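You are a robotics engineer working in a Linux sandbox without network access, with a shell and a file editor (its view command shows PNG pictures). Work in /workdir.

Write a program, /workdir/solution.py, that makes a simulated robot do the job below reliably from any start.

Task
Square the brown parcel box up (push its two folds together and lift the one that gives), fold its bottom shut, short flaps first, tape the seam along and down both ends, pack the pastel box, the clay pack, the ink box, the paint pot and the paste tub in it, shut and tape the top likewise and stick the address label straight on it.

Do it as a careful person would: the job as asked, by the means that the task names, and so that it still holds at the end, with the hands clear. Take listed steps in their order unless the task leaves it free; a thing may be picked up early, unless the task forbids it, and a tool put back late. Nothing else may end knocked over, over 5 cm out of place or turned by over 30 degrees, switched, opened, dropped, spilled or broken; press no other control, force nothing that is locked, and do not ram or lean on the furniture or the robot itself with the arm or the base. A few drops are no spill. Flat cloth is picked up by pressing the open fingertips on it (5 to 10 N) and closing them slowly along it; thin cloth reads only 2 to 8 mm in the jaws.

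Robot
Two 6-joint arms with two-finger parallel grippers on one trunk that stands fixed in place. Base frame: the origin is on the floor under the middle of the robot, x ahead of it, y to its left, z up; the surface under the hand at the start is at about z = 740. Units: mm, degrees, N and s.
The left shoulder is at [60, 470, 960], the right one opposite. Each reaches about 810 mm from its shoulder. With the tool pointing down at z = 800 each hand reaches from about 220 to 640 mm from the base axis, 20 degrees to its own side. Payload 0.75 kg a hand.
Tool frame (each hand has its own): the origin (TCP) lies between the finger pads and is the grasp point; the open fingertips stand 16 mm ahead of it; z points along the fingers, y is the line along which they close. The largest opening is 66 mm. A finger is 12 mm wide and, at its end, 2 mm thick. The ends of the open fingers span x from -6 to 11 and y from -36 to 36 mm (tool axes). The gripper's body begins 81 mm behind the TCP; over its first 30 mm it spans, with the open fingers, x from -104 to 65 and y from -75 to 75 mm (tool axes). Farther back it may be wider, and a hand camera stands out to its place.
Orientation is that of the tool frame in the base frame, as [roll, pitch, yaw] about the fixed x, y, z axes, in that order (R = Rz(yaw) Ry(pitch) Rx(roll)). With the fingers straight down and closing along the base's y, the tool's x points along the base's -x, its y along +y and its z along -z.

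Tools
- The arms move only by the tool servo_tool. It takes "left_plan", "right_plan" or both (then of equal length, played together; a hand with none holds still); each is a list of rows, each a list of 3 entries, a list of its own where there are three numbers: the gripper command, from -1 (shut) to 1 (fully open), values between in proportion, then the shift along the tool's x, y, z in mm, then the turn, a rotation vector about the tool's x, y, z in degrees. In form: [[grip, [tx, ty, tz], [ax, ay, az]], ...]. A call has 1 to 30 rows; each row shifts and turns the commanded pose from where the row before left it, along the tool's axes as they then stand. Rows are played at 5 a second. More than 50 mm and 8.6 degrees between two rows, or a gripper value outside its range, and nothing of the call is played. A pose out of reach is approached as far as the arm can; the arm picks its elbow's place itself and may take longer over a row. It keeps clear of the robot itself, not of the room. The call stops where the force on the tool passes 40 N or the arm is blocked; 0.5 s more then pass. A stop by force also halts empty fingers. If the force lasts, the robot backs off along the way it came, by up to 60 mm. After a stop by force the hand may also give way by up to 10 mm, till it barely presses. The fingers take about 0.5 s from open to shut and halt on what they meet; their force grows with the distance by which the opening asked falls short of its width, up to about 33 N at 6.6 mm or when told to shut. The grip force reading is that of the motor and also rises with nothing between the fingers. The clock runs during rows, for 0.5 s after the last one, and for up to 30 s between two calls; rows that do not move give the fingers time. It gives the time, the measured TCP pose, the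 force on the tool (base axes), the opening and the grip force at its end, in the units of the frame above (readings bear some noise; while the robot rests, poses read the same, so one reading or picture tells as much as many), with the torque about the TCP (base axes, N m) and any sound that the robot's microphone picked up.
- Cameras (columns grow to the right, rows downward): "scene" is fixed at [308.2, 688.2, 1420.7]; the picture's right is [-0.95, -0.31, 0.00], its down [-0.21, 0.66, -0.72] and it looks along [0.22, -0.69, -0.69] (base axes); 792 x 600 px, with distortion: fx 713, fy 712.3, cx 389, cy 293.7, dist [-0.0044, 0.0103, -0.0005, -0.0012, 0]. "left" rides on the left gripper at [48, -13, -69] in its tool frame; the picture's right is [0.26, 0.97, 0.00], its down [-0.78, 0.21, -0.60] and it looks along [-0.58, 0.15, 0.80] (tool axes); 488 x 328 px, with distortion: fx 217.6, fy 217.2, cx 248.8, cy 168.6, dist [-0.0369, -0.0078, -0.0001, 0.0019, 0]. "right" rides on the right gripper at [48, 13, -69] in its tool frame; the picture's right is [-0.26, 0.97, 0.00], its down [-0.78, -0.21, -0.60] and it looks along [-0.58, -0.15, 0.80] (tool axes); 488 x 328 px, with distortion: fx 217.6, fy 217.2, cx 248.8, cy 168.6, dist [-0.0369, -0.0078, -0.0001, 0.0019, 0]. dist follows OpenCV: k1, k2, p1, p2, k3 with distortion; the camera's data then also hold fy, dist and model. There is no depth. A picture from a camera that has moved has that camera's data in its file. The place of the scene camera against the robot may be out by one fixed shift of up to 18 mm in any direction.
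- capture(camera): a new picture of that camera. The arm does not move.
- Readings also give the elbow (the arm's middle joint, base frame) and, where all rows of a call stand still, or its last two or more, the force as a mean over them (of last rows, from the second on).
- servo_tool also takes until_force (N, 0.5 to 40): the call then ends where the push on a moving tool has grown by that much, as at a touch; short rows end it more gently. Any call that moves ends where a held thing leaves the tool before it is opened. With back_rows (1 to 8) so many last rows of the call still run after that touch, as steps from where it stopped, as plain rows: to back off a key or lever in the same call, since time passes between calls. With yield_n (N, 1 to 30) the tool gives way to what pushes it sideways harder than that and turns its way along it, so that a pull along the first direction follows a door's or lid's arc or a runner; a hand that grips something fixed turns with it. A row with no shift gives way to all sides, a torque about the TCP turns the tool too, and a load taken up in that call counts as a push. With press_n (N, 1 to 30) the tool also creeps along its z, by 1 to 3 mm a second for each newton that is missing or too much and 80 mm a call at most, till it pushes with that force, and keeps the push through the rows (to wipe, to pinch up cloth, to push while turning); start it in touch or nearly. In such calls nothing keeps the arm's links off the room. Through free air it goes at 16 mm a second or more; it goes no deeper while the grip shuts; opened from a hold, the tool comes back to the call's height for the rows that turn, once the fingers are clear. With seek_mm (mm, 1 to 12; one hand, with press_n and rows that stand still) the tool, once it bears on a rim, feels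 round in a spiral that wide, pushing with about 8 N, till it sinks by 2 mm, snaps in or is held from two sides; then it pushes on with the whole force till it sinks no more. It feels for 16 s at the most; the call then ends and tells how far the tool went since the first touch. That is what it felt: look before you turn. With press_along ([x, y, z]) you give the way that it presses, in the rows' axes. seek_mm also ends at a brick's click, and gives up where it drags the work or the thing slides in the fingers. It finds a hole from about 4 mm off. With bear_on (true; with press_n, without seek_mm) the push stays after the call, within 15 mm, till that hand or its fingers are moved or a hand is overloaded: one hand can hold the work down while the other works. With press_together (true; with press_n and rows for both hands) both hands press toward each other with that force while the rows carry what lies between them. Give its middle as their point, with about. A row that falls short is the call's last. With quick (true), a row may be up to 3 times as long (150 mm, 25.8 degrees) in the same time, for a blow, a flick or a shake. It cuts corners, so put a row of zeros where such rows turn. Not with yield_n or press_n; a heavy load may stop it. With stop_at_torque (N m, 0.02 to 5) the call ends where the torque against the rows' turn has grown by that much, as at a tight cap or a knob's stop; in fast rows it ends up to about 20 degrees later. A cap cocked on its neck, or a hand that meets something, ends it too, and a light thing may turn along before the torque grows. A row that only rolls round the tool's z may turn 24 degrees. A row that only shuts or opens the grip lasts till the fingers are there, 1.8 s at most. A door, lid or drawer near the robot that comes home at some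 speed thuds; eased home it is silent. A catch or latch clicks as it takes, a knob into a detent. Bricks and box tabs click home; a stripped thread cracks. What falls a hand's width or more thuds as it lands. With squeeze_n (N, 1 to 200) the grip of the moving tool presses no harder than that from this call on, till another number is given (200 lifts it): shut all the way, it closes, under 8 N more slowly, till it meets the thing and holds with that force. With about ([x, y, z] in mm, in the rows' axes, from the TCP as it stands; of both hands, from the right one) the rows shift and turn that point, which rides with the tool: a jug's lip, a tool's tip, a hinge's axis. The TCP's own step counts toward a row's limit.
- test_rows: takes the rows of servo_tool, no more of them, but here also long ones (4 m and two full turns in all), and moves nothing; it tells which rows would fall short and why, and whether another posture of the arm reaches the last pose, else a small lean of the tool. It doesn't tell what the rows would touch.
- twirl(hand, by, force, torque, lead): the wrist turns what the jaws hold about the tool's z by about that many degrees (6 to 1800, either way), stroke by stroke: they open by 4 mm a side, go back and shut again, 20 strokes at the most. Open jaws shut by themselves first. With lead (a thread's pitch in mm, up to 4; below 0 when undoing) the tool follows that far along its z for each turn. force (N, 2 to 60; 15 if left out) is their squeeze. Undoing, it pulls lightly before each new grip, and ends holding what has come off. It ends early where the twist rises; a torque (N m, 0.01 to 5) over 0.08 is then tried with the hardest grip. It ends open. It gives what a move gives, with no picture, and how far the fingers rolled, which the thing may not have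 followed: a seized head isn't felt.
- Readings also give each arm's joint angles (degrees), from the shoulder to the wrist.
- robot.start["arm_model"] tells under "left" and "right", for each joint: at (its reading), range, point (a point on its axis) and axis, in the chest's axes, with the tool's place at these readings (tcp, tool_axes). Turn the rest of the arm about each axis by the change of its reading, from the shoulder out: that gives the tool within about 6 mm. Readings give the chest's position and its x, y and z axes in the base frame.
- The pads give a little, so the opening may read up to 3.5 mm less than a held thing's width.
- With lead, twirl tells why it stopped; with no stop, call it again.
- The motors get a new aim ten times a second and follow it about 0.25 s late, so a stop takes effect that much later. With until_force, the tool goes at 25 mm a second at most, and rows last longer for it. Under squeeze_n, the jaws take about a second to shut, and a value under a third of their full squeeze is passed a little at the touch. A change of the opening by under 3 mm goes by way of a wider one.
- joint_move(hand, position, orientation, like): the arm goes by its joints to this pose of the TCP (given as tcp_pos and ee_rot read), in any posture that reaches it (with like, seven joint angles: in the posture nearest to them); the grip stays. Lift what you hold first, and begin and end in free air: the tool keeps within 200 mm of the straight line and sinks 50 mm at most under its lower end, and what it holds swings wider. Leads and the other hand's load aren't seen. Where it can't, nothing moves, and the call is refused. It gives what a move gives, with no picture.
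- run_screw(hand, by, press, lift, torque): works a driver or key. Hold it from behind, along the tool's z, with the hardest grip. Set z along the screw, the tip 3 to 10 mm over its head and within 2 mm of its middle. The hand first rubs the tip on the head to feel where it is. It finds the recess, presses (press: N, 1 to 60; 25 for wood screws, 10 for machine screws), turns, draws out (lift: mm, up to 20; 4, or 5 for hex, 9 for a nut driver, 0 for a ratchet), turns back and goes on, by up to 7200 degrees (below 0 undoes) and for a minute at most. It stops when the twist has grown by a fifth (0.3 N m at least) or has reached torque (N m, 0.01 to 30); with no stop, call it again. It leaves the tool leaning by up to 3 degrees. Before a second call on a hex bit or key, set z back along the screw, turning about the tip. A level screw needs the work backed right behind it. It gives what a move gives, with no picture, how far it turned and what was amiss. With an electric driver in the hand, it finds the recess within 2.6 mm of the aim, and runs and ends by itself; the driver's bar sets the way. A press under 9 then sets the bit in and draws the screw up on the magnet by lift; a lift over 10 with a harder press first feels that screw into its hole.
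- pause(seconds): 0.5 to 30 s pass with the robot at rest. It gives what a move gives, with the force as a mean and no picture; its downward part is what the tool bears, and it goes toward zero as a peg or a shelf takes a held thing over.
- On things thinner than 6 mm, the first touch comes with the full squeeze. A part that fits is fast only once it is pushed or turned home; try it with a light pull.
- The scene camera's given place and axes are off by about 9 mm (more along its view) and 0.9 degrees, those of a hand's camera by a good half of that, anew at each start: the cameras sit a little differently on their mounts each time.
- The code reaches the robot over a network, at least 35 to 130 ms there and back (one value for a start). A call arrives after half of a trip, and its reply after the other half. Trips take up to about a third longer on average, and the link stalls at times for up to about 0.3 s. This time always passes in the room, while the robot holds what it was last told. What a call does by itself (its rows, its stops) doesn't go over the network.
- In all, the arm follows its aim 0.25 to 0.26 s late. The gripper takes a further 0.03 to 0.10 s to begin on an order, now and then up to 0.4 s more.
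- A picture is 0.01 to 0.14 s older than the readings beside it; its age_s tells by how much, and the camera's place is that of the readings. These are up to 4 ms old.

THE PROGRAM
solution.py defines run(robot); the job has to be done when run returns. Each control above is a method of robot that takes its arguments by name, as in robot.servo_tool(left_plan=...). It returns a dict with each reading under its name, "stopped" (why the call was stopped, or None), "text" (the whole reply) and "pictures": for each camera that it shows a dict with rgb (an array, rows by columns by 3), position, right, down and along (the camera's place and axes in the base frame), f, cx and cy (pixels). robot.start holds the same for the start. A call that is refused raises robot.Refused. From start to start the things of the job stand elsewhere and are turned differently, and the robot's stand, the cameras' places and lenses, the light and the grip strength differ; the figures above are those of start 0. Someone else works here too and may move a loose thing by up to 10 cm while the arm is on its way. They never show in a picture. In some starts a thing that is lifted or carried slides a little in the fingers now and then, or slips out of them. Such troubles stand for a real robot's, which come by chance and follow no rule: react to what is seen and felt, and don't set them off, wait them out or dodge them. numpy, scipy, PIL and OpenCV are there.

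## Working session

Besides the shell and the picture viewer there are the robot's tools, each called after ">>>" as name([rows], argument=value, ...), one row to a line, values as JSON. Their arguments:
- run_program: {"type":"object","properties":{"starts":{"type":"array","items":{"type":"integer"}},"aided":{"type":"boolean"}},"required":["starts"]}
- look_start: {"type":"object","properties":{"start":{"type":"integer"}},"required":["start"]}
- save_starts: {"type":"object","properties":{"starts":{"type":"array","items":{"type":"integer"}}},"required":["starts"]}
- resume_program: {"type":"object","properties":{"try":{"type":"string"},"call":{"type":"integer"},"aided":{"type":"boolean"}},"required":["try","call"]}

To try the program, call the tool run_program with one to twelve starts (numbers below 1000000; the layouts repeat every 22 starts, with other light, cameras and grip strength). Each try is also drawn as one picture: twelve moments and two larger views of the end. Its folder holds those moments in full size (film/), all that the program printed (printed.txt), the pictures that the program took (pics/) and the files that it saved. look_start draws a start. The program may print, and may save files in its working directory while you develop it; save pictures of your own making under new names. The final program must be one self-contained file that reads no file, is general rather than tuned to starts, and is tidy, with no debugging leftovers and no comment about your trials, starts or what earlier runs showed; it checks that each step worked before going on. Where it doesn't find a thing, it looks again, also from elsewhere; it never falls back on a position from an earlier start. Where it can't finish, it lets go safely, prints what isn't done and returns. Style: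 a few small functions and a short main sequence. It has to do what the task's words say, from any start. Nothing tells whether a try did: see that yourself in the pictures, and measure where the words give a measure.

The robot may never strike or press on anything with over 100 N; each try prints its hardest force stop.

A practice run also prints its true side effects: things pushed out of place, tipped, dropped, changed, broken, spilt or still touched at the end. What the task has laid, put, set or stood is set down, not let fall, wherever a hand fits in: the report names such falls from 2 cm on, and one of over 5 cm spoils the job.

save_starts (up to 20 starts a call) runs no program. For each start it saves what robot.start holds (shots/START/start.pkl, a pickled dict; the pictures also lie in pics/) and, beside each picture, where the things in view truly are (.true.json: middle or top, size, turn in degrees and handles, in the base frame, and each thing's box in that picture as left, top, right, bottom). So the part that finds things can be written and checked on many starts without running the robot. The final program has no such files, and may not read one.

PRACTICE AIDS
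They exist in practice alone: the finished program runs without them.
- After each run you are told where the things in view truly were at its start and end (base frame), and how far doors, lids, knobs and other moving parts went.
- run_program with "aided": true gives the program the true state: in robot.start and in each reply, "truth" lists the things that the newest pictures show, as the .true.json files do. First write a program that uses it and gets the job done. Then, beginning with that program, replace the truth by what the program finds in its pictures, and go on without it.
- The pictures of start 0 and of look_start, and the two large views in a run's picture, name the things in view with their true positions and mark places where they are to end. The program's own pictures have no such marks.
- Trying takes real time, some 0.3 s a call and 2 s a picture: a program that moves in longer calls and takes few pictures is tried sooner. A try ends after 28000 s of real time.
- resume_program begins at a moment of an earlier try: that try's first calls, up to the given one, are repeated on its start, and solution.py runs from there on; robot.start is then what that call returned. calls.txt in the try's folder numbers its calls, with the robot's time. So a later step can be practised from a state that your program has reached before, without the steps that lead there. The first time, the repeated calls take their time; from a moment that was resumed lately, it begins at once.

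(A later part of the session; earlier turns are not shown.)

```bash
cd /workdir; ls; cat lib0.py; cat lib1.py
```

```text
__pycache__
cam.py
common.py
d.sh
dry.py
fitf.py
fitk.py
kin.py
last.sh
lay.py
layouts.pkl
lg.sh
lib0.py
lib1.py
ls.sh
mont.py
pics
runs
shots
solution.py
start0
t.py
tab.py
v
import numpy as np, cv2, math, pickle, os
from scipy.spatial.transform import Rotation as Rot
np.set_printoptions(precision=1,suppress=True,linewidth=160)
def rv(v): return Rot.from_rotvec(np.radians(v)).as_matrix()
def Rz(a): return rv([0,0,a])
def Ry(a): return rv([0,a,0])
def Rx(a): return rv([a,0,0])
def logd(R): return np.degrees(Rot.from_matrix(R).as_rotvec())
def V(*a): return np.array(a,float)
def unit(v): v=np.asarray(v,float); return v/np.linalg.norm(v)
DOWN=np.diag([-1.,1,-1])
def frame(z,y=None,x=None):
    z=unit(z)
    if y is not None:
        y=unit(np.asarray(y,float)-z*np.dot(y,z)); x=np.cross(y,z)
    else:
        x=unit(np.asarray(x,float)-z*np.dot(x,z)); y=np.cross(z,x)
    return np.array([x,y,z]).T
def pose(r,h): return np.array(r[h+'_tcp_pos'],float),Rot.from_euler('xyz',r[h+'_ee_rot'],degrees=True).as_matrix()
SH={'left':V(60,470,960),'right':V(60,-470,960)}
LO=V(-175,-104,2,-175,-105,-175);HI=V(175,70,178,175,126,175)
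def chain(h,q):
    s=-1 if h=='left' else 1
    R1=Rz(s*q[0]);R2=R1@Ry(q[1]);el=SH[h]+R2@V(59.55,0,300)
    R3=R2@Ry(q[2]);w=el+R3@V(0,0,300);R4=R3@Rz(s*q[3]);R5=R4@Ry(q[4]);R6=R5@Rz(s*q[5])
    return el,w,w+R6@V(0,0,199.8),R6
def fk(h,q): return chain(h,q)[2:]
def ik(h,p,R,flip=False):
    s=-1 if h=='left' else 1
    w=np.asarray(p,float)-R[:,2]*199.8-SH[h]
    a=math.degrees(math.atan2(w[1],w[0]));r=math.hypot(w[0],w[1]);d=np.linalg.norm(w)
    L1=math.hypot(59.55,300);b=math.degrees(math.atan2(59.55,300))
    c=(d*d-L1*L1-9e4)/(600*L1)
    if c>1: return None
    e=math.degrees(math.acos(c))
    q2=math.degrees(math.atan2(r,w[2])-math.atan2(300*math.sin(math.radians(e)),L1+300*c))-b
    q3=e+b
    M=(Rz(a)@Ry(q2+q3)).T@R
    q4=math.degrees(math.atan2(M[1,2],M[0,2]));q5=math.degrees(math.acos(np.clip(M[2,2],-1,1)));q6=math.degrees(math.atan2(M[2,1],-M[2,0]))
    if flip: q4,q5,q6=(q4+360)%360-180,-q5,(q6+360)%360-180
    return V(s*a,q2,q3,s*q4,q5,s*q6)
def reach(h,p,R): return np.linalg.norm(np.asarray(p,float)-R[:,2]*199.8-SH[h])
def joints(r,h): return np.delete(np.array(r[h+'_joint angles']),2)
class Bot:
    def __init__(s,robot,state=None):
        s.robot=robot;s.r=robot.start;s.n=0
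        s.cmd={h:pose(s.r,h) for h in SH};s.g={h:1. for h in SH}
        if state: s.cmd,s.g,s.n=pickle.load(open(f'/workdir/runs/{state[0]}/state.pkl','rb'))[state[1]]
        s.states={};s.hist=[]
    def done(s,r):
        s.n+=1
        if 'clock' in r: s.r=r
        s.last=r
        s.states[s.n]=(dict(s.cmd),dict(s.g),s.n);pickle.dump(s.states,open('state.pkl','wb'))
        s.hist.append((s.n,dict(s.cmd),{k:v for k,v in r.items() if k!='pictures'}));pickle.dump(s.hist,open('hist.pkl','wb'))
        return r
    def pose(s,h): return pose(s.r,h)
    def move(s,left=None,right=None,step=45,turn=8,**kw):
        ways={h:(w if isinstance(w,list) else [w]) for h,w in(('left',left),('right',right)) if w is not None}
        N=max(len(w) for w in ways.values());P={h:[] for h in ways};cur={h:(*s.cmd[h],s.g[h]) for h in ways}
        for i in range(N):
            tg={};n=1
            for h,w in ways.items():
                t=w[min(i,len(w)-1)];p,R,g=cur[h]
                q=p if t[0] is None else np.array(t[0],float);S=R if len(t)<2 or t[1] is None else t[1];g=t[2] if len(t)>2 else g
                tg[h]=(q,S,g);n=max(n,math.ceil(max(np.linalg.norm(q-p)/step,np.linalg.norm(logd(R.T@S))/turn)-1e-6))
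            for h in ways:
                p,R,_=cur[h];q,S,g=tg[h];a=logd(R.T@S)
                for k in range(1,n+1): P[h].append((p+(q-p)*k/n,R@rv(a*k/n),g))
                cur[h]=tg[h]
        M=len(next(iter(P.values())))
        for i in range(0,M,30):
            plans={};c0=dict(s.cmd)
            for h in ways:
                p,R=s.cmd[h];rows=[]
                for q,S,g in P[h][i:i+30]:
                    if reach(h,q,S)>604: print('OUT OF REACH',h,q,reach(h,q,S))
                    rows.append([float(g),(R.T@(q-p)).tolist(),logd(R.T@S).tolist()]);p,R=q,S
                plans[h+'_plan']=rows;s.cmd[h]=(p,R);s.g[h]=g
            r=s.robot.servo_tool(**plans,**kw)
            if r['stopped']:
                print('  stopped:',r['stopped'] if 'as much as was asked' not in r['stopped'] else 'touch')
                import re
                m=re.search(r'row (\d+)',r['stopped'])
                for h in ways:
                    if "row's line" in r['stopped']:
                        k=i+int(m.group(1))-1;a=P[h][k-1] if k>i else c0[h];e=P[h][k];d=e[0]-a[0]
                        f=np.clip((pose(r,h)[0]-a[0])@d/max(d@d,1e-9),-9,1) if d@d>1e-6 else 0
                        s.cmd[h]=(a[0]+f*d,a[1]@rv(logd(a[1].T@e[1])*max(f,0)))
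                    else: s.cmd[h]=pose(r,h)
            s.done(r)
            if r['stopped']: break
        return r
    def grip(s,h,g,**kw): return s.move(**{h:(None,None,g)},**kw)
    def pic(s,c='scene'): return s.done(s.robot.capture(camera=c))['pictures'][c]
    def pause(s,t): return s.done(s.robot.pause(seconds=t))
    def jm(s,h,p,R,like=None):
        kw={} if like is None else {'like':np.insert(like,2,0).tolist()}
        r=s.robot.joint_move(hand=h,position=list(map(float,p)),orientation=Rot.from_matrix(R).as_euler('xyz',degrees=True).tolist(),**kw)
        s.cmd[h]=(np.array(p,float),R);return s.done(r)
    def truth(s): return {t['name'].replace('brown parcel ',''):t for t in s.last.get('truth',s.r.get('truth',[]))} if hasattr(s,'last') else {t['name'].replace('brown parcel ',''):t for t in s.r.get('truth',[])}
    def show(s,tag,hands='lr'):
        o=f'#{s.n} {tag} t{s.r["clock"]:.0f}'
        for h in SH:
            if h[0] in hands:
                p,R=s.pose(h);o+=f' {h[0]}:{p.round().astype(int)} e{(p-s.cmd[h][0]).round().astype(int)} F{np.round(s.r[h+"_contact_force"]).astype(int)} w{s.r[h+"_width"]:.0f}'
        T=s.truth()
        if 'box' in T: b=T['box'];o+=f' | box{[int(x) for x in b["centre"]]} y{b["yaw"]:.0f} t{b["tilt"]}'
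        for k,t in sorted(T.items()):
            if k.startswith('box ') and 'now' in t: o+=' '+''.join(w[0] for w in k.split()[1:3])+f'{t["now"]:.0f}'
        print(o)
import builtins
_log=open('log.txt','w',buffering=1) if os.path.basename(os.getcwd())!='workdir' else None
def print(*a): builtins.print(*a,file=_log)
import numpy as np, cv2, math, pickle, os, re, builtins, copy
from scipy.spatial.transform import Rotation as Rot
np.set_printoptions(precision=1,suppress=True,linewidth=200)
from lib0 import rv,Rz,Ry,Rx,logd,V,unit,DOWN,frame,pose,SH,LO,HI,chain,fk,ik,reach,joints,print
X,Y,Z=np.eye(3)
def cosd(a): return math.cos(math.radians(a))
def sind(a): return math.sin(math.radians(a))
def grav(h,q):
    el,w,p,R=chain(h,q);a=np.cross(Z,unit((w-SH[h])*[1,1,0]));s=-1 if h=='left' else 1
    c=w+R[:,2]*100;f=(el+w)/2;u=(SH[h]+el)/2;G=V(0,0,-9.81e-3)
    t=lambda o,ax,ms:sum(np.cross(x-o,G*m)@ax for x,m in ms)
    return t(SH[h],a,[(c,.9),(f,.9),(u,.8)]),t(w,unit(w-el)*s,[(c,.9)])
def lead(h,q,way):
    g2,g4=grav(h,q)
    sag=V(0,.13*g2+.1,.33,.45*g4,0,0);fr=V(.11,.28+.065*abs(g2),.42,.2,.22,.2)
    return fr*way-sag
def wrap(a): return (np.asarray(a)+180)%360-180
def jac(h,q):
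    p,R=fk(h,q);J=np.zeros((6,6))
    for j in range(6):
        d=q.copy();d[j]+=.01;p2,R2=fk(h,d);J[:3,j]=(p2-p)/1000/np.radians(.01);J[3:,j]=logd(R2@R.T)/.01
    return J
STIFF=V(60,265,227,14,37,10)
def balls(h,q,g):
    el,w,p,R=chain(h,q);o=16.5*(g+1);s=-1 if h=='left' else 1
    B=[(0,k*(o+d),z,r) for k in(-1,1) for d,z,r in((1,10,6),(3,-4,9),(6,-20,14),(9,-42,22))]
    B+=[(0,y,-85,21) for y in(-60,-30,0,30,60)]+[(48,13*s,-69,16),(-10,0,-115,28),(-50,0,-118,22),(-82,0,-115,29),(0,0,-150,32),(0,0,-200,32)]
    B=np.array(B,float);P=np.c_[p+B[:,:3]@R.T,B[:,3]]
    return np.r_[P,[[*(w+(el-w)*t),30] for t in np.arange(.12,1.01,.11)]]
def gap(A,B): return (np.linalg.norm(A[:,None,:3]-B[None,:,:3],axis=2)-A[:,None,3]-B[None,:,3]).min()
def near(q,q0):
    alt=q+V(0,0,0,180,-2*q[4],180)
    c=[q0+wrap(x-q0) for x in(q,alt)]
    return min(c,key=lambda x:np.abs(x-q0).sum())
class Arm:
    def __init__(s,h,r):
        s.h=h;s.aim=pose(r,h);s.sent=pose(r,h);s.g=1.;s.way=np.zeros(6);s.trim=np.zeros(6);s.push=np.zeros(3);s.q=ik(h,*s.aim);s.j=joints(r,h)
    def row(s,p,R,g,push):
        q=ik(s.h,p,R)
        if q is None or reach(s.h,p,R)>604.5:
            print('OUT OF REACH',s.h,p,reach(s.h,p,R));q=s.q;P,S=p,R
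        else:
            dq=wrap(q-s.q);s.way=np.clip(s.way+dq/.15,-1,1);s.trim=s.trim*np.exp(-np.abs(dq).max()/25)
            at=R@getattr(s,'at',0*Z)/1000;m,c=getattr(s,'load',(0,0*Z));w=np.r_[push+m*Z,np.cross(at,push)+np.cross(R@c/1000,m*Z)]
            extra=np.degrees(jac(s.h,q).T@w/STIFF) if np.any(w) else 0
            P,S=fk(s.h,q+lead(s.h,q,s.way)+s.trim+extra)
        p0,R0=s.sent;d=P-p0;w=logd(R0.T@S);k=max(1,np.linalg.norm(d)/49.5,np.linalg.norm(w)/8.5);P=p0+d/k;S=R0@rv(w/k)
        s.sent=(P,S);s.aim=(p,R);s.q=q;s.j=near(q,s.j);s.g=g;s.push=push
        return [float(g),(R0.T@(P-p0)).tolist(),logd(R0.T@S).tolist()]
def W(p=None,R=None,g=None,F=None): return (p,R,g,F)
class Wrap:
    def __init__(s,r): s._r=r;s.real=not isinstance(r,Dry)
    def __getattr__(s,k): return getattr(s._r,k)
class Dry:
    def __init__(s,n): s.start=pickle.load(open(f'/workdir/shots/{n}/start.pkl','rb'))
class Bot:
    def __init__(s,robot,state=None):
        robot=Wrap(robot);s.robot=robot;s.r=s.last=robot.start;s.n=0;s.mem={}
        if state: s.A,s.n,s.mem,s.r=pickle.load(open(f'/workdir/runs/{state[0]}/state.pkl','rb'))[state[1]]
        else: s.A={h:Arm(h,s.r) for h in SH}
        s.states={};s.hist=[]
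        if state:
            old=pickle.load(open(f'/workdir/runs/{state[0]}/state.pkl','rb'));s.states={k:v for k,v in old.items() if k<=state[1]}
    def done(s,r):
        s.n+=1
        if 'clock' in r: s.r={k:v for k,v in r.items() if k!='pictures'}
        s.last=r;s.keep()
        for l in r.get('text','').split('\n'):
            if 'heard' in l: print(f'  #{s.n}',l)
        return r
    def keep(s):
        if not s.robot.real: return
        s.states[s.n]=copy.deepcopy((s.A,s.n,s.mem,s.r));pickle.dump(s.states,open('state.pkl','wb'))
    def pose(s,h): return pose(s.r,h)
    def aim(s,h): return s.A[h].aim
    def move(s,left=None,right=None,step=36,turn=6.5,**kw):
        ways={h:(w if isinstance(w,list) else [w]) for h,w in(('left',left),('right',right)) if w is not None}
        N=max(len(w) for w in ways.values());P={h:[] for h in ways};cur={h:(*s.A[h].aim,s.A[h].g,s.A[h].push) for h in ways}
        for i in range(N):
            tg={};n=1
            for h,w in ways.items():
                t=tuple(w[min(i,len(w)-1)])+(None,)*4
                tg[h]=tuple(c if x is None else (np.array(x,float) if k in(0,3) else x) for k,(c,x) in enumerate(zip(cur[h],t)))
                n=max(n,math.ceil(max(np.linalg.norm(tg[h][0]-cur[h][0])/step,np.linalg.norm(logd(cur[h][1].T@tg[h][1]))/turn,np.linalg.norm(tg[h][3]-cur[h][3])/3)-1e-6))
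            for h in ways:
                p,R,_,F=cur[h];q,S,g,G=tg[h];a=logd(R.T@S)
                for k in range(1,n+1): P[h].append((p+(q-p)*k/n,R@rv(a*k/n),g,F+(G-F)*k/n))
                cur[h]=tg[h]
        M=len(next(iter(P.values())))
        for i in range(0,M,30):
            plans={};trail={}
            for h in ways:
                a=s.A[h];trail[h]=[copy.copy(a)];plans[h+'_plan']=[]
                for t in P[h][i:i+30]: plans[h+'_plan'].append(a.row(*t));trail[h].append(copy.copy(a))
            s.check(trail)
            r=s.robot.servo_tool(**plans,**kw) if s.robot.real else s.fake();st=r['stopped']
            if 'out of reach' in r.get('text',''):
                print('  FELL SHORT:',re.search(r'.*out of reach.*',r['text']).group(0));s.done(r);raise RuntimeError('fell short')
            if st:
                print('  stopped:',st[:110] if 'as much as was asked' not in st else 'touch')
                k=int(re.search(r'row (\d+)',st).group(1)) if re.search(r'row (\d+)',st) else len(trail[h])-1
                for h in ways:
                    a=s.A[h]=trail[h][k];m=pose(r,h)
                    if "row's line" in st:
                        o=trail[h][k-1].sent;e=a.sent;d=e[0]-o[0]
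                        f=np.clip((m[0]-o[0])@d/max(d@d,1e-9),-9,1) if d@d>1e-6 else 0
                        a.sent=(o[0]+f*d,o[1]@rv(logd(o[1].T@e[1])*max(f,0)))
                    else: a.sent=m
                    a.aim=(m[0],a.aim[1]);a.push=np.zeros(3);q=ik(h,*a.aim);a.q=a.q if q is None else q
            s.done(r)
            if st: break
        return r
    def go(s,**tg):
        Q={h:(s.A[h].q,ik(h,t[0],t[1])) for h,t in tg.items()}
        for h,(a,e) in Q.items():
            if e is None: print('OUT OF REACH go',h,tg[h][0],reach(h,*tg[h][:2]));raise RuntimeError('reach')
        n=2
        while True:
            P={h:[fk(h,a+(e-a)*k/n) for k in range(n+1)] for h,(a,e) in Q.items()}
            w=max(max(np.linalg.norm(u[0]-v[0])/42,np.linalg.norm(logd(u[1].T@v[1]))/7.6) for p in P.values() for u,v in zip(p,p[1:]))
            w=max(w,max(np.abs(e-a).max()/n/12 for a,e in Q.values()))
            if w<=1: break
            n=max(n+1,int(n*w))
        if 'box' in s.mem:
            S,O,hs=s.mem['box']
            for h,(a,e) in Q.items():
                d=[]
                for k in range(n+1):
                    B=balls(h,a+(e-a)*k/n,tg[h][2] if tg[h][2] is not None else s.A[h].g);d.append((np.linalg.norm(np.maximum(np.abs((B[:,:3]-O)@S)-hs,0),axis=1)-B[:,3]).min())
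                if min(d)<10: print(f'  WARN #{s.n+1} box',h,np.round(d).astype(int))
        return s.move(**{h:[W(*x,tg[h][2]) for x in P[h][1:]] for h in P},step=43,turn=7.7)
    def fake(s):
        r=dict(s.r);r['stopped']=None;r['text']=''
        for h,a in s.A.items(): r[h+'_tcp_pos']=list(a.aim[0]);r[h+'_ee_rot']=list(Rot.from_matrix(a.aim[1]).as_euler('xyz',degrees=True));r[h+'_joint angles']=list(np.insert(a.j,2,0))
        return r
    def check(s,trail):
        n=len(next(iter(trail.values())));worst={}
        for k in range(n):
            A={h:trail[h][k] if h in trail else s.A[h] for h in SH};B={h:balls(h,A[h].q,A[h].g) for h in SH}
            c={'arms':gap(*B.values())-15}
            for h in trail:
                j=A[h].j;m=np.minimum(j-LO,HI-j);c[f'{h} J{m.argmin()+1}']=m.min()-3;c[h+' table']=(B[h][8:,2]-B[h][8:,3]).min()-745
                if k: c[h+' fast']=22-np.abs(j-trail[h][k-1].j).max()
                P=B[h][B[h][:,0]-B[h][:,3]<175]
                if len(P): c[h+' stand']=(P[:,2]-P[:,3]).min()-845
            for key,v in c.items():
                if v<worst.get(key,(0,))[0]: worst[key]=(v,k)
        if worst: print(f'  WARN #{s.n+1}',{k:(round(float(v[0])),v[1]) for k,v in worst.items()})
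    def settle(s,*hands,tol=1.2,n=3):
        for i in range(n):
            W={}
            for h in hands:
                a=s.A[h];m=s.pose(h)
                if np.linalg.norm(m[0]-a.aim[0])<tol: continue
                e=wrap(a.q-ik(h,*m));big=np.abs(e)>.07
                back=big&(e*a.way<0.5*np.abs(e))
                a.trim=a.trim+np.clip(np.where(big,np.where(back,.6*e,e),0),-1.5,1.5);a.way=np.where(big,np.sign(e),a.way);W[h]=[(None,)]*2
            if not W: break
            s.move(**W)
    def grip(s,h,g,**kw): return s.move(**{h:(None,None,g)},**kw)
    def pic(s,c='scene'): return s.done(s.robot.capture(camera=c))['pictures'][c] if s.robot.real else s.done(s.fake()) and None
    def pause(s,t): return s.done(s.robot.pause(seconds=t) if s.robot.real else s.fake())
    def jm(s,h,p,R,like=None):
        kw={} if like is None else {'like':np.insert(like,2,0).tolist()}
        r=s.robot.joint_move(hand=h,position=list(map(float,p)),orientation=Rot.from_matrix(R).as_euler('xyz',degrees=True).tolist(),**kw) if s.robot.real else None
        a=s.A[h];a.aim=a.sent=(np.array(p,float),R);a.q=ik(h,*a.aim);a.trim=np.zeros(6);a.push=np.zeros(3)
        a.j=joints(r,h) if r else (a.q if like is None else near(a.q,np.array(like,float)));return s.done(r or s.fake())
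    def truth(s):
        T=s.mem.setdefault('T',{});new={t['name'].replace('brown parcel ',''):t for t in list(s.r.get('truth',[]))+list(s.last.get('truth',[]))};T.update(new);return new
    def show(s,tag,hands='lr'):
        o=f'#{s.n} {tag} t{s.r["clock"]:.0f}'
        for h in SH:
            if h[0] in hands:
                p,R=s.pose(h);o+=f' {h[0]}:{p.round().astype(int)} e{(p-s.A[h].aim[0]).round().astype(int)} F{np.round(s.r[h+"_contact_force"]).astype(int)} w{s.r[h+"_width"]:.0f}'
        T=s.truth()
        if 'box' in T: b=T['box'];o+=f' | box{[int(x) for x in b["centre"]]} y{b["yaw"]:.0f} t{b["tilt"]}'
        for k,t in sorted(T.items()):
            if k.startswith('box ') and 'now' in t and k not in('box back wall',): o+=' '+''.join(w[0] for w in k.split()[1:3])+f'{t["now"]:.0f}'
        print(re.sub(r'\[ +','[',re.sub(r'  +',' ',o)).replace(',',''))
```

```bash
cd /workdir; cat common.py; cat solution.py; cat d.sh lg.sh ls.sh last.sh; cat mont.py cam.py
```

```text
from lib1 import *
def boxframe(b,default=(425,-25,823,-90)):
    t=b.truth().get('box inside') or b.mem['T']['box inside'] if b.robot.real else dict(top=default[:3],yaw=default[3])
    B=Rz(t['yaw']+90);O=V(*t['top'][:2],740)+B@V(40,0,0)
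    return B,(lambda x,y,z:O+B@V(x,y,z))
def flapgrips(C,Q,th,splay=0,p=26,x=-98,s=12,g=None):
    out={}
    S=Q@Rx(90-th)
    for h,k in(('left',1),('right',-1)):
        T=S@Rz(-k*splay)
        out[h]=W(V(*C)+Q@V(0,k*110,0)+S@V(-42,k*1.7,s)+T@V(x+42,0,0),T@Ry(p-90)@DOWN,g)
    return out
def path(f,a,b,n):
    ws=[f(*[u+(v-u)*k/n for u,v in zip(a,b)]) for k in range(1,n+1)]
    return {h:[w[h] for w in ws] for h in ws[0]}
def ang(b,k='left wall'):
    T=b.truth()
    if k=='left wall':
        for n,f in(('left wall',0),('right wall',0),('back wall',1)):
            if 'box '+n in T: return 180-T['box '+n]['now'] if f else T['box '+n]['now']
    return T.get('box '+k,{}).get('now')
def backgrip(C,Q,th,yaw,bend,roll,x=-100,y=-45,back=0,g=None):
    """C tube centre, Q lying->world"""
    T=Q@Ry(bend);H=V(*C)+Q@V(-46,-80*cosd(th),80*sind(th)+1.7)
    z=V(cosd(yaw),sind(yaw),0)
    return W(H+T@(V(x+46,y,0)-back*z),T@frame(z,y=roll*Z),g)
def slerp(A,B,t): return A@rv(logd(A.T@B)*t)
def longgrip(C,Q,th,side,y,bend,yaw=0,roll=-1,x=-100,back=0,g=None):
    """side +1 back flap, -1 front flap; bend outward"""
    T=Q@Ry(side*bend);H=V(*C)+Q@V(-46,-side*80*cosd(th),side*(80*sind(th)+1.7))
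    z=V(cosd(yaw),sind(yaw),0)
    return W(H+T@(V(x+46,y,0)-back*z),T@frame(z,y=roll*Z),g)
def gunaxes(be=38): return np.array([[-cosd(be),0,sind(be)],[0,1,0],[-sind(be),0,-cosd(be)]]).T
def gun(p,lean,yaw=0,be=38,RO=V(192,-31,0)):
    G=gunaxes(be);Rg=Rz(yaw)@Ry(-lean)@np.array([-Z,X,-Y]).T
    return np.array(p,float)-Rg@RO,Rg@G.T
def tand(a): return math.tan(math.radians(a))
def lean(S,lu,lv,bracket):
    """tool leaning toward +u,+v by lu,lv; bracket toward heading (deg from u)"""
    return S@frame([-tand(lu),-tand(lv),-1],x=-V(cosd(bracket),sind(bracket),0))
def tip(p,R,g=None,F=None): return W(np.asarray(p,float)-16*R[:,2],R,g,F)
def standing(b,default=(420,-60,-38)):
    if not b.robot.real: S=Rz(default[2]);O=V(*default[:2],740)
    else:
        b.truth();T=b.mem['T'];c=V(*T['box']['centre']);n=V(*T['box inside']['top']);a=T['box']['yaw']
        S=Rz((a+128)%180-128);k=np.sign((c-n)@S[:,1]);th=ang(b) or 90
        O=c-k*S[:,1]*81.7-k*S[:,0]*80*cosd(th)*(1 if n[2]>c[2] else -1);O[2]=740
    b.mem['box']=(S,O,V(114,84,b.mem.get('H',252)))
    return S,(lambda u,v,z:O+S@V(u,v,z))
def pad(p,R,out,g,F=None):
    """outer pad's tip at p; out = outward direction"""
    return W(np.asarray(p,float)-16*R[:,2]-np.sign(R[:,1]@out)*16.5*(g+1)*R[:,1],R,g,F)
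def flapgrip(S,P,h,a,u=-80,r=58,pitch=50,back=0,g=None,F=None):
    """left hand on the near corner of the +v long flap folded by a; h hinge height"""
    T=S@Rx(a);z=V(sind(pitch),0,-cosd(pitch))
    return W(P(u,80,h)+T@(V(0,1.7,r)-back*z),T@frame(z,x=-Z),g,F)
def flapgrip(S,P,h,a,k=1,u=-82,r=60,pitch=50,back=0,g=None,F=None):
    T=S@Rx(k*a);z=V(sind(pitch),0,-cosd(pitch))
    return W(P(u,80*k,h)+T@(V(0,1.7*k,r)-back*z),T@frame(z,x=-Z),g,F)
def flapgrip(S,P,h,a,k=1,u=-82,r=60,pitch=50,back=0,g=None,F=None,roll=-1):
    T=S@Rx(k*a);z=V(sind(pitch),0,-cosd(pitch))
    return W(P(u,80*k,h)+T@(V(0,1.7*k,r)-back*z),T@frame(z,x=roll*Z),g,F)

def gunaxes(be=47): return np.array([[cosd(be),0,sind(be)],[0,-1,0],[sind(be),0,-cosd(be)]]).T
def gun(p,lean,yaw=0,be=47,RO=V(198,-29,10)):
    G=gunaxes(be);Rg=Rz(yaw)@Ry(-lean)@np.array([-Z,X,-Y]).T
    return np.array(p,float)-Rg@RO,Rg@G.T
def safe(f):
    def run(robot):
        try: f(robot)
        except Exception as e:
            import traceback;print('EXC',repr(e)[:200],[(x.name,x.lineno) for x in traceback.extract_tb(e.__traceback__)[1:]])
    return run
import sys,time; sys.path.insert(0,'/workdir')
from common import *
@safe
def run(robot):
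    b=Bot(robot,('055_start33',179));b.mem['H']=176
    S,P=standing(b,(415,-58,-38));u_=S[:,0];v_=S[:,1];psi=math.degrees(math.atan2(u_[1],u_[0]))
    G=gunaxes();A=b.A['right'];A.at=G@V(198,-29,10);A.load=(2.2,G@V(90,10,0))
    def tg(tag):
        b.show(tag,'r');t=b.truth().get('red tape gun');O=P(0,0,0);p,R=b.pose('right')
        if t: print('    roller read',(p+R@A.at-O)@S,'tilt',t['tilt'],'T',b.r['right_wrist_torque'])
    g=lambda u,z,l,F=None,v=8:W(*gun(P(u,v,z),l,psi),None,F)
    b.move(right=g(150,190,-5));b.move(right=g(150,120,-10))
    b.move(right=g(126,120,-10),step=6)
    b.move(right=g(125,120,-10,-4.5*u_),left=W(F=-12*Z+2*u_))
    b.move(right=[g(125,160,-10),g(124,185,-10,-1*u_),g(120,190,-10,0*Z),g(103,190,-10)],step=5);tg('over');b.move(right=[g(103,176,-10),g(103,176,-10,-12*Z),g(70,176,-5)],step=5);tg('12')
    b.move(right=[g(70,176,-5,-9*Z),g(40,176,0)],step=5);b.pic('left');tg('9')
    RL=lean(S,-10,40,-100)
    b.move(left=W(P(-60,0,230),F=0*Z))
    b.move(left=tip(P(-30,50,215),RL,0));b.move(left=tip(P(-30,48,168),RL,F=-10*Z),step=10)
    b.move(right=[g(40,176,0,-12*Z),g(-30,176,0)],step=6);tg('mid');b.move(right=g(-98,176,0),step=6);b.pic();tg('end')
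    b.move(right=[g(-98,176,0,0*Z),g(-104,186,0),g(-112,184,50)],step=5,turn=4);tg('turned')
    b.move(right=[g(-130,172,52,v=0),g(-130,145,56,v=0)],step=5);tg('round')
    b.move(right=g(-125,145,56,4.5*u_,0),left=W(F=-10*Z-2*u_));tg('wall')
    b.move(right=g(-125,110,56,v=0),step=4);tg('down')
    for l in (50,44,38,32):
        r=b.move(right=g(-125,109,l,3*u_,0),turn=3)
        if 'snap' in r['text']: break
    tg(l)
    b.move(right=g(-140,105,l,0*Z),left=W(F=-10*Z),step=6);b.move(right=g(-150,110,10),left=[W(F=0*Z),W(P(-30,110,230))]);b.move(right=g(-150,200,0,v=-40),left=W(V(330,280,1000)));b.pic()
    b.move(right=g(0,215,0,v=-150));b.pic();tg('free')
    b.go(left=W(P(-230,20,220),lean(S,-45,0,0),1));b.pic('left')
#!/bin/bash
cd /workdir; python3 dry.py $1 2>&1 | grep -v '^#\|^    ' | awk '!/OUT OF/ || !(n++%8)' | head -${2:-20}
#!/bin/bash
R=${1:-$(/workdir/last.sh)}
cat $R/log.txt | sed 's/ \(bb\|bt\|fb\|ft\|lb\|lt\|rb\|rt\)-\?[01]\b//g; s/ w66//g; s/ w0//g; s/ rw[0-9]*//; s/ t[0-9][0-9]* l:/ l:/' | grep -v 'stopped: touch'
#!/bin/bash
/workdir/lg.sh $1 | sed 's/ [lr]:\[[^]]*\]//g'
#!/bin/bash
ls -d /workdir/runs/* | sort | tail -1
import sys,cv2,numpy as np,glob,os
# mont.py out cols scale files...
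out,cols,sc=sys.argv[1],int(sys.argv[2]),float(sys.argv[3])
ims=[]
for f in sys.argv[4:]:
    crop=None
    if ':' in f: f,c=f.split(':'); crop=[int(x) for x in c.split(',')]
    im=cv2.imread(f)
    if crop: im=im[crop[1]:crop[3],crop[0]:crop[2]]
    im=cv2.resize(im,None,fx=sc,fy=sc,interpolation=cv2.INTER_CUBIC if sc>1 else cv2.INTER_AREA)
    cv2.putText(im,os.path.basename(f)[:-4],(4,14),0,0.5,(0,255,255),1)
    ims.append(im)
H=max(i.shape[0] for i in ims);W=max(i.shape[1] for i in ims)
rows=-(-len(ims)//cols)
M=np.zeros((rows*H,cols*W,3),np.uint8)
for k,i in enumerate(ims): M[k//cols*H:k//cols*H+i.shape[0],k%cols*W:k%cols*W+i.shape[1]]=i
cv2.imwrite(out,M)
import numpy as np, cv2, json
def load(f):
    f=f[:-4] if f.endswith('.png') else f
    c=json.load(open(f+'.json'))
    c={k:(np.array(v,float) if isinstance(v,list) else v) for k,v in c.items()}
    c['rgb']=cv2.imread(f+'.png')[:,:,::-1].copy()
    return c
def axes(c): return np.array([c['right'],c['down'],c['along']],float)
def proj(c,P):
    q=(np.asarray(P,float)-c['position'])@axes(c).T
    z=np.maximum(q[...,2],1e-3)
    x,y=q[...,0]/z,q[...,1]/z
    k1,k2,p1,p2,k3=c['dist'];r2=np.minimum(x*x+y*y,3.0);d=1+k1*r2+k2*r2*r2+k3*r2**3
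    return np.stack([c['f']*(x*d+2*p1*x*y+p2*(r2+2*x*x))+c['cx'],c['fy']*(y*d+p1*(r2+2*y*y)+2*p2*x*y)+c['cy']],-1)
def ray(c,uv):
    uv=np.asarray(uv,float)
    K=np.array([[c['f'],0,c['cx']],[0,c['fy'],c['cy']],[0,0,1]])
    n=cv2.undistortPoints(uv.reshape(-1,1,2),K,np.array(c['dist'],float)).reshape(-1,2)
    d=np.c_[n,np.ones(len(n))]@axes(c)
    return (d/np.linalg.norm(d,axis=1,keepdims=True)).reshape(uv.shape[:-1]+(3,))
def onz(c,uv,z):
    d=ray(c,uv); return c['position']+d*((z-c['position'][2])/d[...,2:])
def top(c,z,x0,x1,y0,y1,s=2,grid=50):
    # rows: x decreasing, cols: y decreasing
    X,Y=np.meshgrid(np.arange(x1,x0,-1/s),np.arange(y1,y0,-1/s),indexing='ij')
    uv=proj(c,np.stack([X,Y,np.full_like(X,z)],-1)).astype(np.float32)
    im=cv2.remap(c['rgb'][:,:,::-1],uv[...,0],uv[...,1],cv2.INTER_CUBIC).copy()
    if grid:
        ov=im.copy()
        for x in range(int(np.ceil(x0/grid)*grid),int(x1),grid):
            r=int((x1-x)*s);cv2.line(ov,(0,r),(im.shape[1],r),(255,255,0),1);cv2.putText(im,str(x),(0,r-2),0,.4,(0,255,255));cv2.putText(ov,str(x),(0,r-2),0,.4,(0,255,255))
        for y in range(int(np.ceil(y0/grid)*grid),int(y1),grid):
            r=int((y1-y)*s);cv2.line(ov,(r,0),(r,im.shape[0]),(255,255,0),1);cv2.putText(im,str(y),(r+2,10),0,.4,(0,255,255));cv2.putText(ov,str(y),(r+2,10),0,.4,(0,255,255))
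        im=cv2.addWeighted(im,.7,ov,.3,0)
    return im
```

```bash
cd /workdir; for n in 036 037 038 040 043; do echo "=== $n"; tail -n +3 runs/${n}_start33/solution.py; done
```

```text
=== 036
def boxframe(b):
    t=b.truth().get('box inside') or b.mem['T']['box inside'] if b.robot.real else dict(top=[425,-25,823],yaw=-90)
    B=Rz(t['yaw']+90);O=V(*t['top'][:2],740)+B@V(40,0,0)
    return B,(lambda x,y,z:O+B@V(x,y,z))
def run(robot):
    b=Bot(robot);b.pic()
    la,ra,h=19,24,2.5
    B,P=boxframe(b);x=-8
    RL=B@Rx(-la)@Rz(-90)@DOWN;tl=RL@V(6,0,16)
    RR=B@Rx(ra)@Rz(90)@DOWN;tr=RR@V(6,0,16)
    b.move(left=W(P(x,134,130)-tl,RL,-1),right=W(P(x,-294,130)-tr,RR,-1))
    b.move(left=W(P(x,126,20)-tl,RL),right=W(P(x,-294,20)-tr,RR));b.settle('left','right')
    b.move(left=W(P(x,126,-8)-tl),right=W(P(x,-294,-4)-tr),step=4)
    dl=b.pose('left')[0][2]+tl[2]-740;dr=b.pose('right')[0][2]+tr[2]-740;print('---',la,ra,h,round(dl,1),round(dr,1));b.show('down')
    b.move(right=W(P(x,-293,dr+h+2)-tr))
    b.move(right=W(P(x,-275,dr+h)-tr),step=3);b.settle('right');b.show('touch')
    b.move(right=W(F=B@V(0,7,-1)),left=W(F=B@V(0,-6,-3)));b.show('sq')
    for a,F in((6,11),(11,10),(18,6),(28,3),(40,1.5),(52,1),(62,1)):
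        b.move(right=W(P(x,-115-160*cosd(a),dr+h+160*(sind(a)-sind(2)))-tr,F=B@V(0,F,0)),left=W(F=B@V(0,1-F,-F/2)),step=6);b.show(f'up{a}')
    b.pic()
    b.move(right=W(P(x,-135-160*cosd(45),160*sind(45))-tr,F=V(0,0,0)),left=W(F=V(0,0,0)),step=12);b.show('back')
    b.move(right=W(P(x,-300,120)-tr),step=12);b.show('back')
    b.move(right=W(P(x,-300,220)-tr),left=W(P(x,170,150)-tl));b.show('rel');b.pause(3);b.show('rest');b.pic()
=== 037
def run(robot):
    b=Bot(robot,('036_start33',26))
    B,P=boxframe(b);x=-8
    RL=B@Rz(-22)@Ry(-48)@DOWN;tl=RL@V(6,0,16)
    RR=B@Rx(24)@Rz(90)@DOWN;tr=RR@V(-6,0,16)
    b.move(left=W(P(-150,-30,130)-tl,RL),right=W(P(x,-290,60)-tr,RR))
    b.move(left=W(P(-140,-50,30)-tl),right=W(P(x,-282,20)-tr));b.settle('left','right')
    b.move(left=[W(P(-114,-60,12)-tl),W(P(-112,-60,-6)-tl,F=V(0,0,-3))],step=6);b.show('pin');b.pic('left')
    def fold(a):
        if a<=80: return P(x,-112-160*cosd(a)-3,3+160*sind(a)-20)-tr
        return P(x,-110-140*cosd(a)-3.4*sind(a),3.4+140*sind(a)-3.4*cosd(a))-tr
    b.move(right=W(fold(13),F=B@V(0,4,0)),step=6);b.show('touch')
    for a,F in((25,3),(40,2),(60,1.5),(80,1),(100,1),(112,1)):
        b.move(right=W(fold(a),F=B@V(0,F,0)),step=10);b.show(f'up{a}')
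    for a in (118,124):
        b.move(right=W(fold(60),F=V(0,0,0)),step=15);b.show('back')
        b.move(right=[W(fold(90)),W(fold(a),F=B@V(0,1,0))],step=15);b.show(f'up{a}')
    b.move(right=[W(fold(95),F=V(0,0,0)),W(fold(60))],step=15);b.show('back');b.pause(5);b.show('wait')
    b.move(right=W(P(x,-260,220)-tr),left=[W(P(-116,-60,15)-tl,F=V(0,0,0)),W(P(-160,-40,60)-tl)],step=20);b.show('rel');b.pic('left');b.pic()
=== 038
def run(robot):
    b=Bot(robot,('037_start33',48))
    B,P=boxframe(b,(437,-19,823,-88));th=58.5
    C=P(0,-80*cosd(th),3.4+80*sind(th))
    g=lambda C,Q,bend=20,**k:backgrip(C,Q,th,10,bend,-1,y=0,**k)
    b.move(right=W(P(-130,-260,240)),left=W(P(-160,60,200)))
    w=g(C,B,back=55,g=1)
    b.go(right=W(w[0]+V(0,0,50),w[1],1),left=W(V(330,250,930),frame([.6,-1,-.5],y=[1,1,0]),1))
    b.move(right=W(w[0]-V(0,0,20)));b.move(right=W(g(C,B)[0]-V(0,0,18)),step=12);b.show('in');b.pic('right')
    b.move(right=g(C,B),step=5);b.grip('right',-1);b.pic('left');b.show('grip')
    Q1=np.array([-Z,X,-Y]).T
    b.move(right=g(C+V(-10,0,50),B));b.show('lift')
    for t,c in((.33,(460,-60,925)),(.66,(440,-60,930)),(1,(430,-50,900))):
        b.move(right=[g(c,slerp(B,Q1,t))],turn=4);b.show(f'{t}');print(b.truth().get('box'))
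    b.pic('left');b.pic()
    b.move(right=g((430,-50,863),Q1,bend=5),step=5);b.show('down');print(b.truth().get('box'))
    b.grip('right',.6);b.show('open');b.move(right=g((430,-50,863),Q1,bend=5,back=70));b.pic('left');b.show('out');print(b.truth().get('box'))
=== 040
def run(robot):
    b=Bot(robot,('038_start33',63))
    Q=np.array([-Z,X,-Y]).T;C=V(412,-44,866)
    L=lambda C,th,bend=8,**k:longgrip(C,Q,th,-1,-80,bend,**k)
    R=lambda C,th,bend=8,**k:longgrip(C,Q,th,1,-2,bend,yaw=10,**k)
    b.move(right=R(C-V(0,0,6),70))
    w=L(C,70,0);l=L(C,70,8)
    b.go(left=W(w[0]+V(0,0,70),l[1],.6));b.settle('left');b.pic('left')
    b.move(left=W(w[0]-V(0,0,4)),step=12);b.show('in');b.grip('left',-1);b.show('grip')
    C=V(400,-20,890)
    b.move(left=L(C,70),right=R(C,70));b.show('up');last=70
    for top in (135,148,160,170):
        b.move(**path(lambda t:dict(left=L(C,t),right=R(C,t)),[last],[top],6),step=15);b.pic();b.show(f'sh{top}')
        b.move(**path(lambda t:dict(left=L(C,t),right=R(C,t)),[top],[90],6),step=15);b.show('90');last=90
        b.grip('left',.6);b.show('open');b.pause(3);b.show('rest');b.pause(20);b.show('rest')
        if top<165: b.grip('left',-1)
    D=C-V(0,0,30)
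    b.move(left=L(D,90,back=70),right=R(D,90));b.grip('right',.6);b.move(right=R(D,90,back=70));b.pause(20);b.pic();b.show('end')
=== 043
def run(robot):
    b=Bot(robot,('040_start33',81))
    Q=np.array([-Z,X,-Y]).T;C=V(400,-20,890)
    L=lambda C,Q,bend=8,**k:longgrip(C,Q,90,-1,-80,bend,**k)
    R=lambda C,Q,bend=8,**k:longgrip(C,Q,90,1,-2,bend,yaw=10,**k)
    b.move(left=[L(C,Q,back=70),W(V(320,200,1050))])
    Q=Rz(-38)@Q;C=V(412,-55,885)
    b.move(right=R(C,Q),turn=4);b.move(right=R(C-V(0,0,28),Q),step=8);b.grip('right',.6);b.move(right=R(C,Q,back=60));b.pic();b.show('down')
    S,P=standing(b);print(P(0,0,0),S[:,0]*100)
    RL=lean(S,-30,-8,90);RR=lean(S,28,-24,90)
    def short(a,r=58,off=0,F=0):
        u=110-r*sind(a)+(3.4+off)*cosd(a);z=168+r*cosd(a)+(3.4+off)*sind(a)-5
        return dict(left=tip(P(-u,0,z),RL,-1,S@V(cosd(a),0,-sind(a))*F),right=tip(P(u,0,z),RR,-1,S@V(-cosd(a),0,-sind(a))*F))
    b.go(left=tip(P(-150,0,290),RL,-1),right=tip(P(145,0,265),RR,-1))
    b.move(**short(0,off=20));b.show('at')
    b.move(**short(0,off=0),step=8);b.show(0)
    for a in (10,20,35,50,70,90,110):
        b.move(**short(a,F=4),step=8);b.show(a)
    for a,r in ((125,52),(140,48),(155,45),(170,45)):
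        b.move(**short(a,r,F=4),step=8);b.show(a)
    b.pic()
    b.move(**path(short,[170,45],[50,58],6));b.pause(2);b.pic();b.show('short')
```

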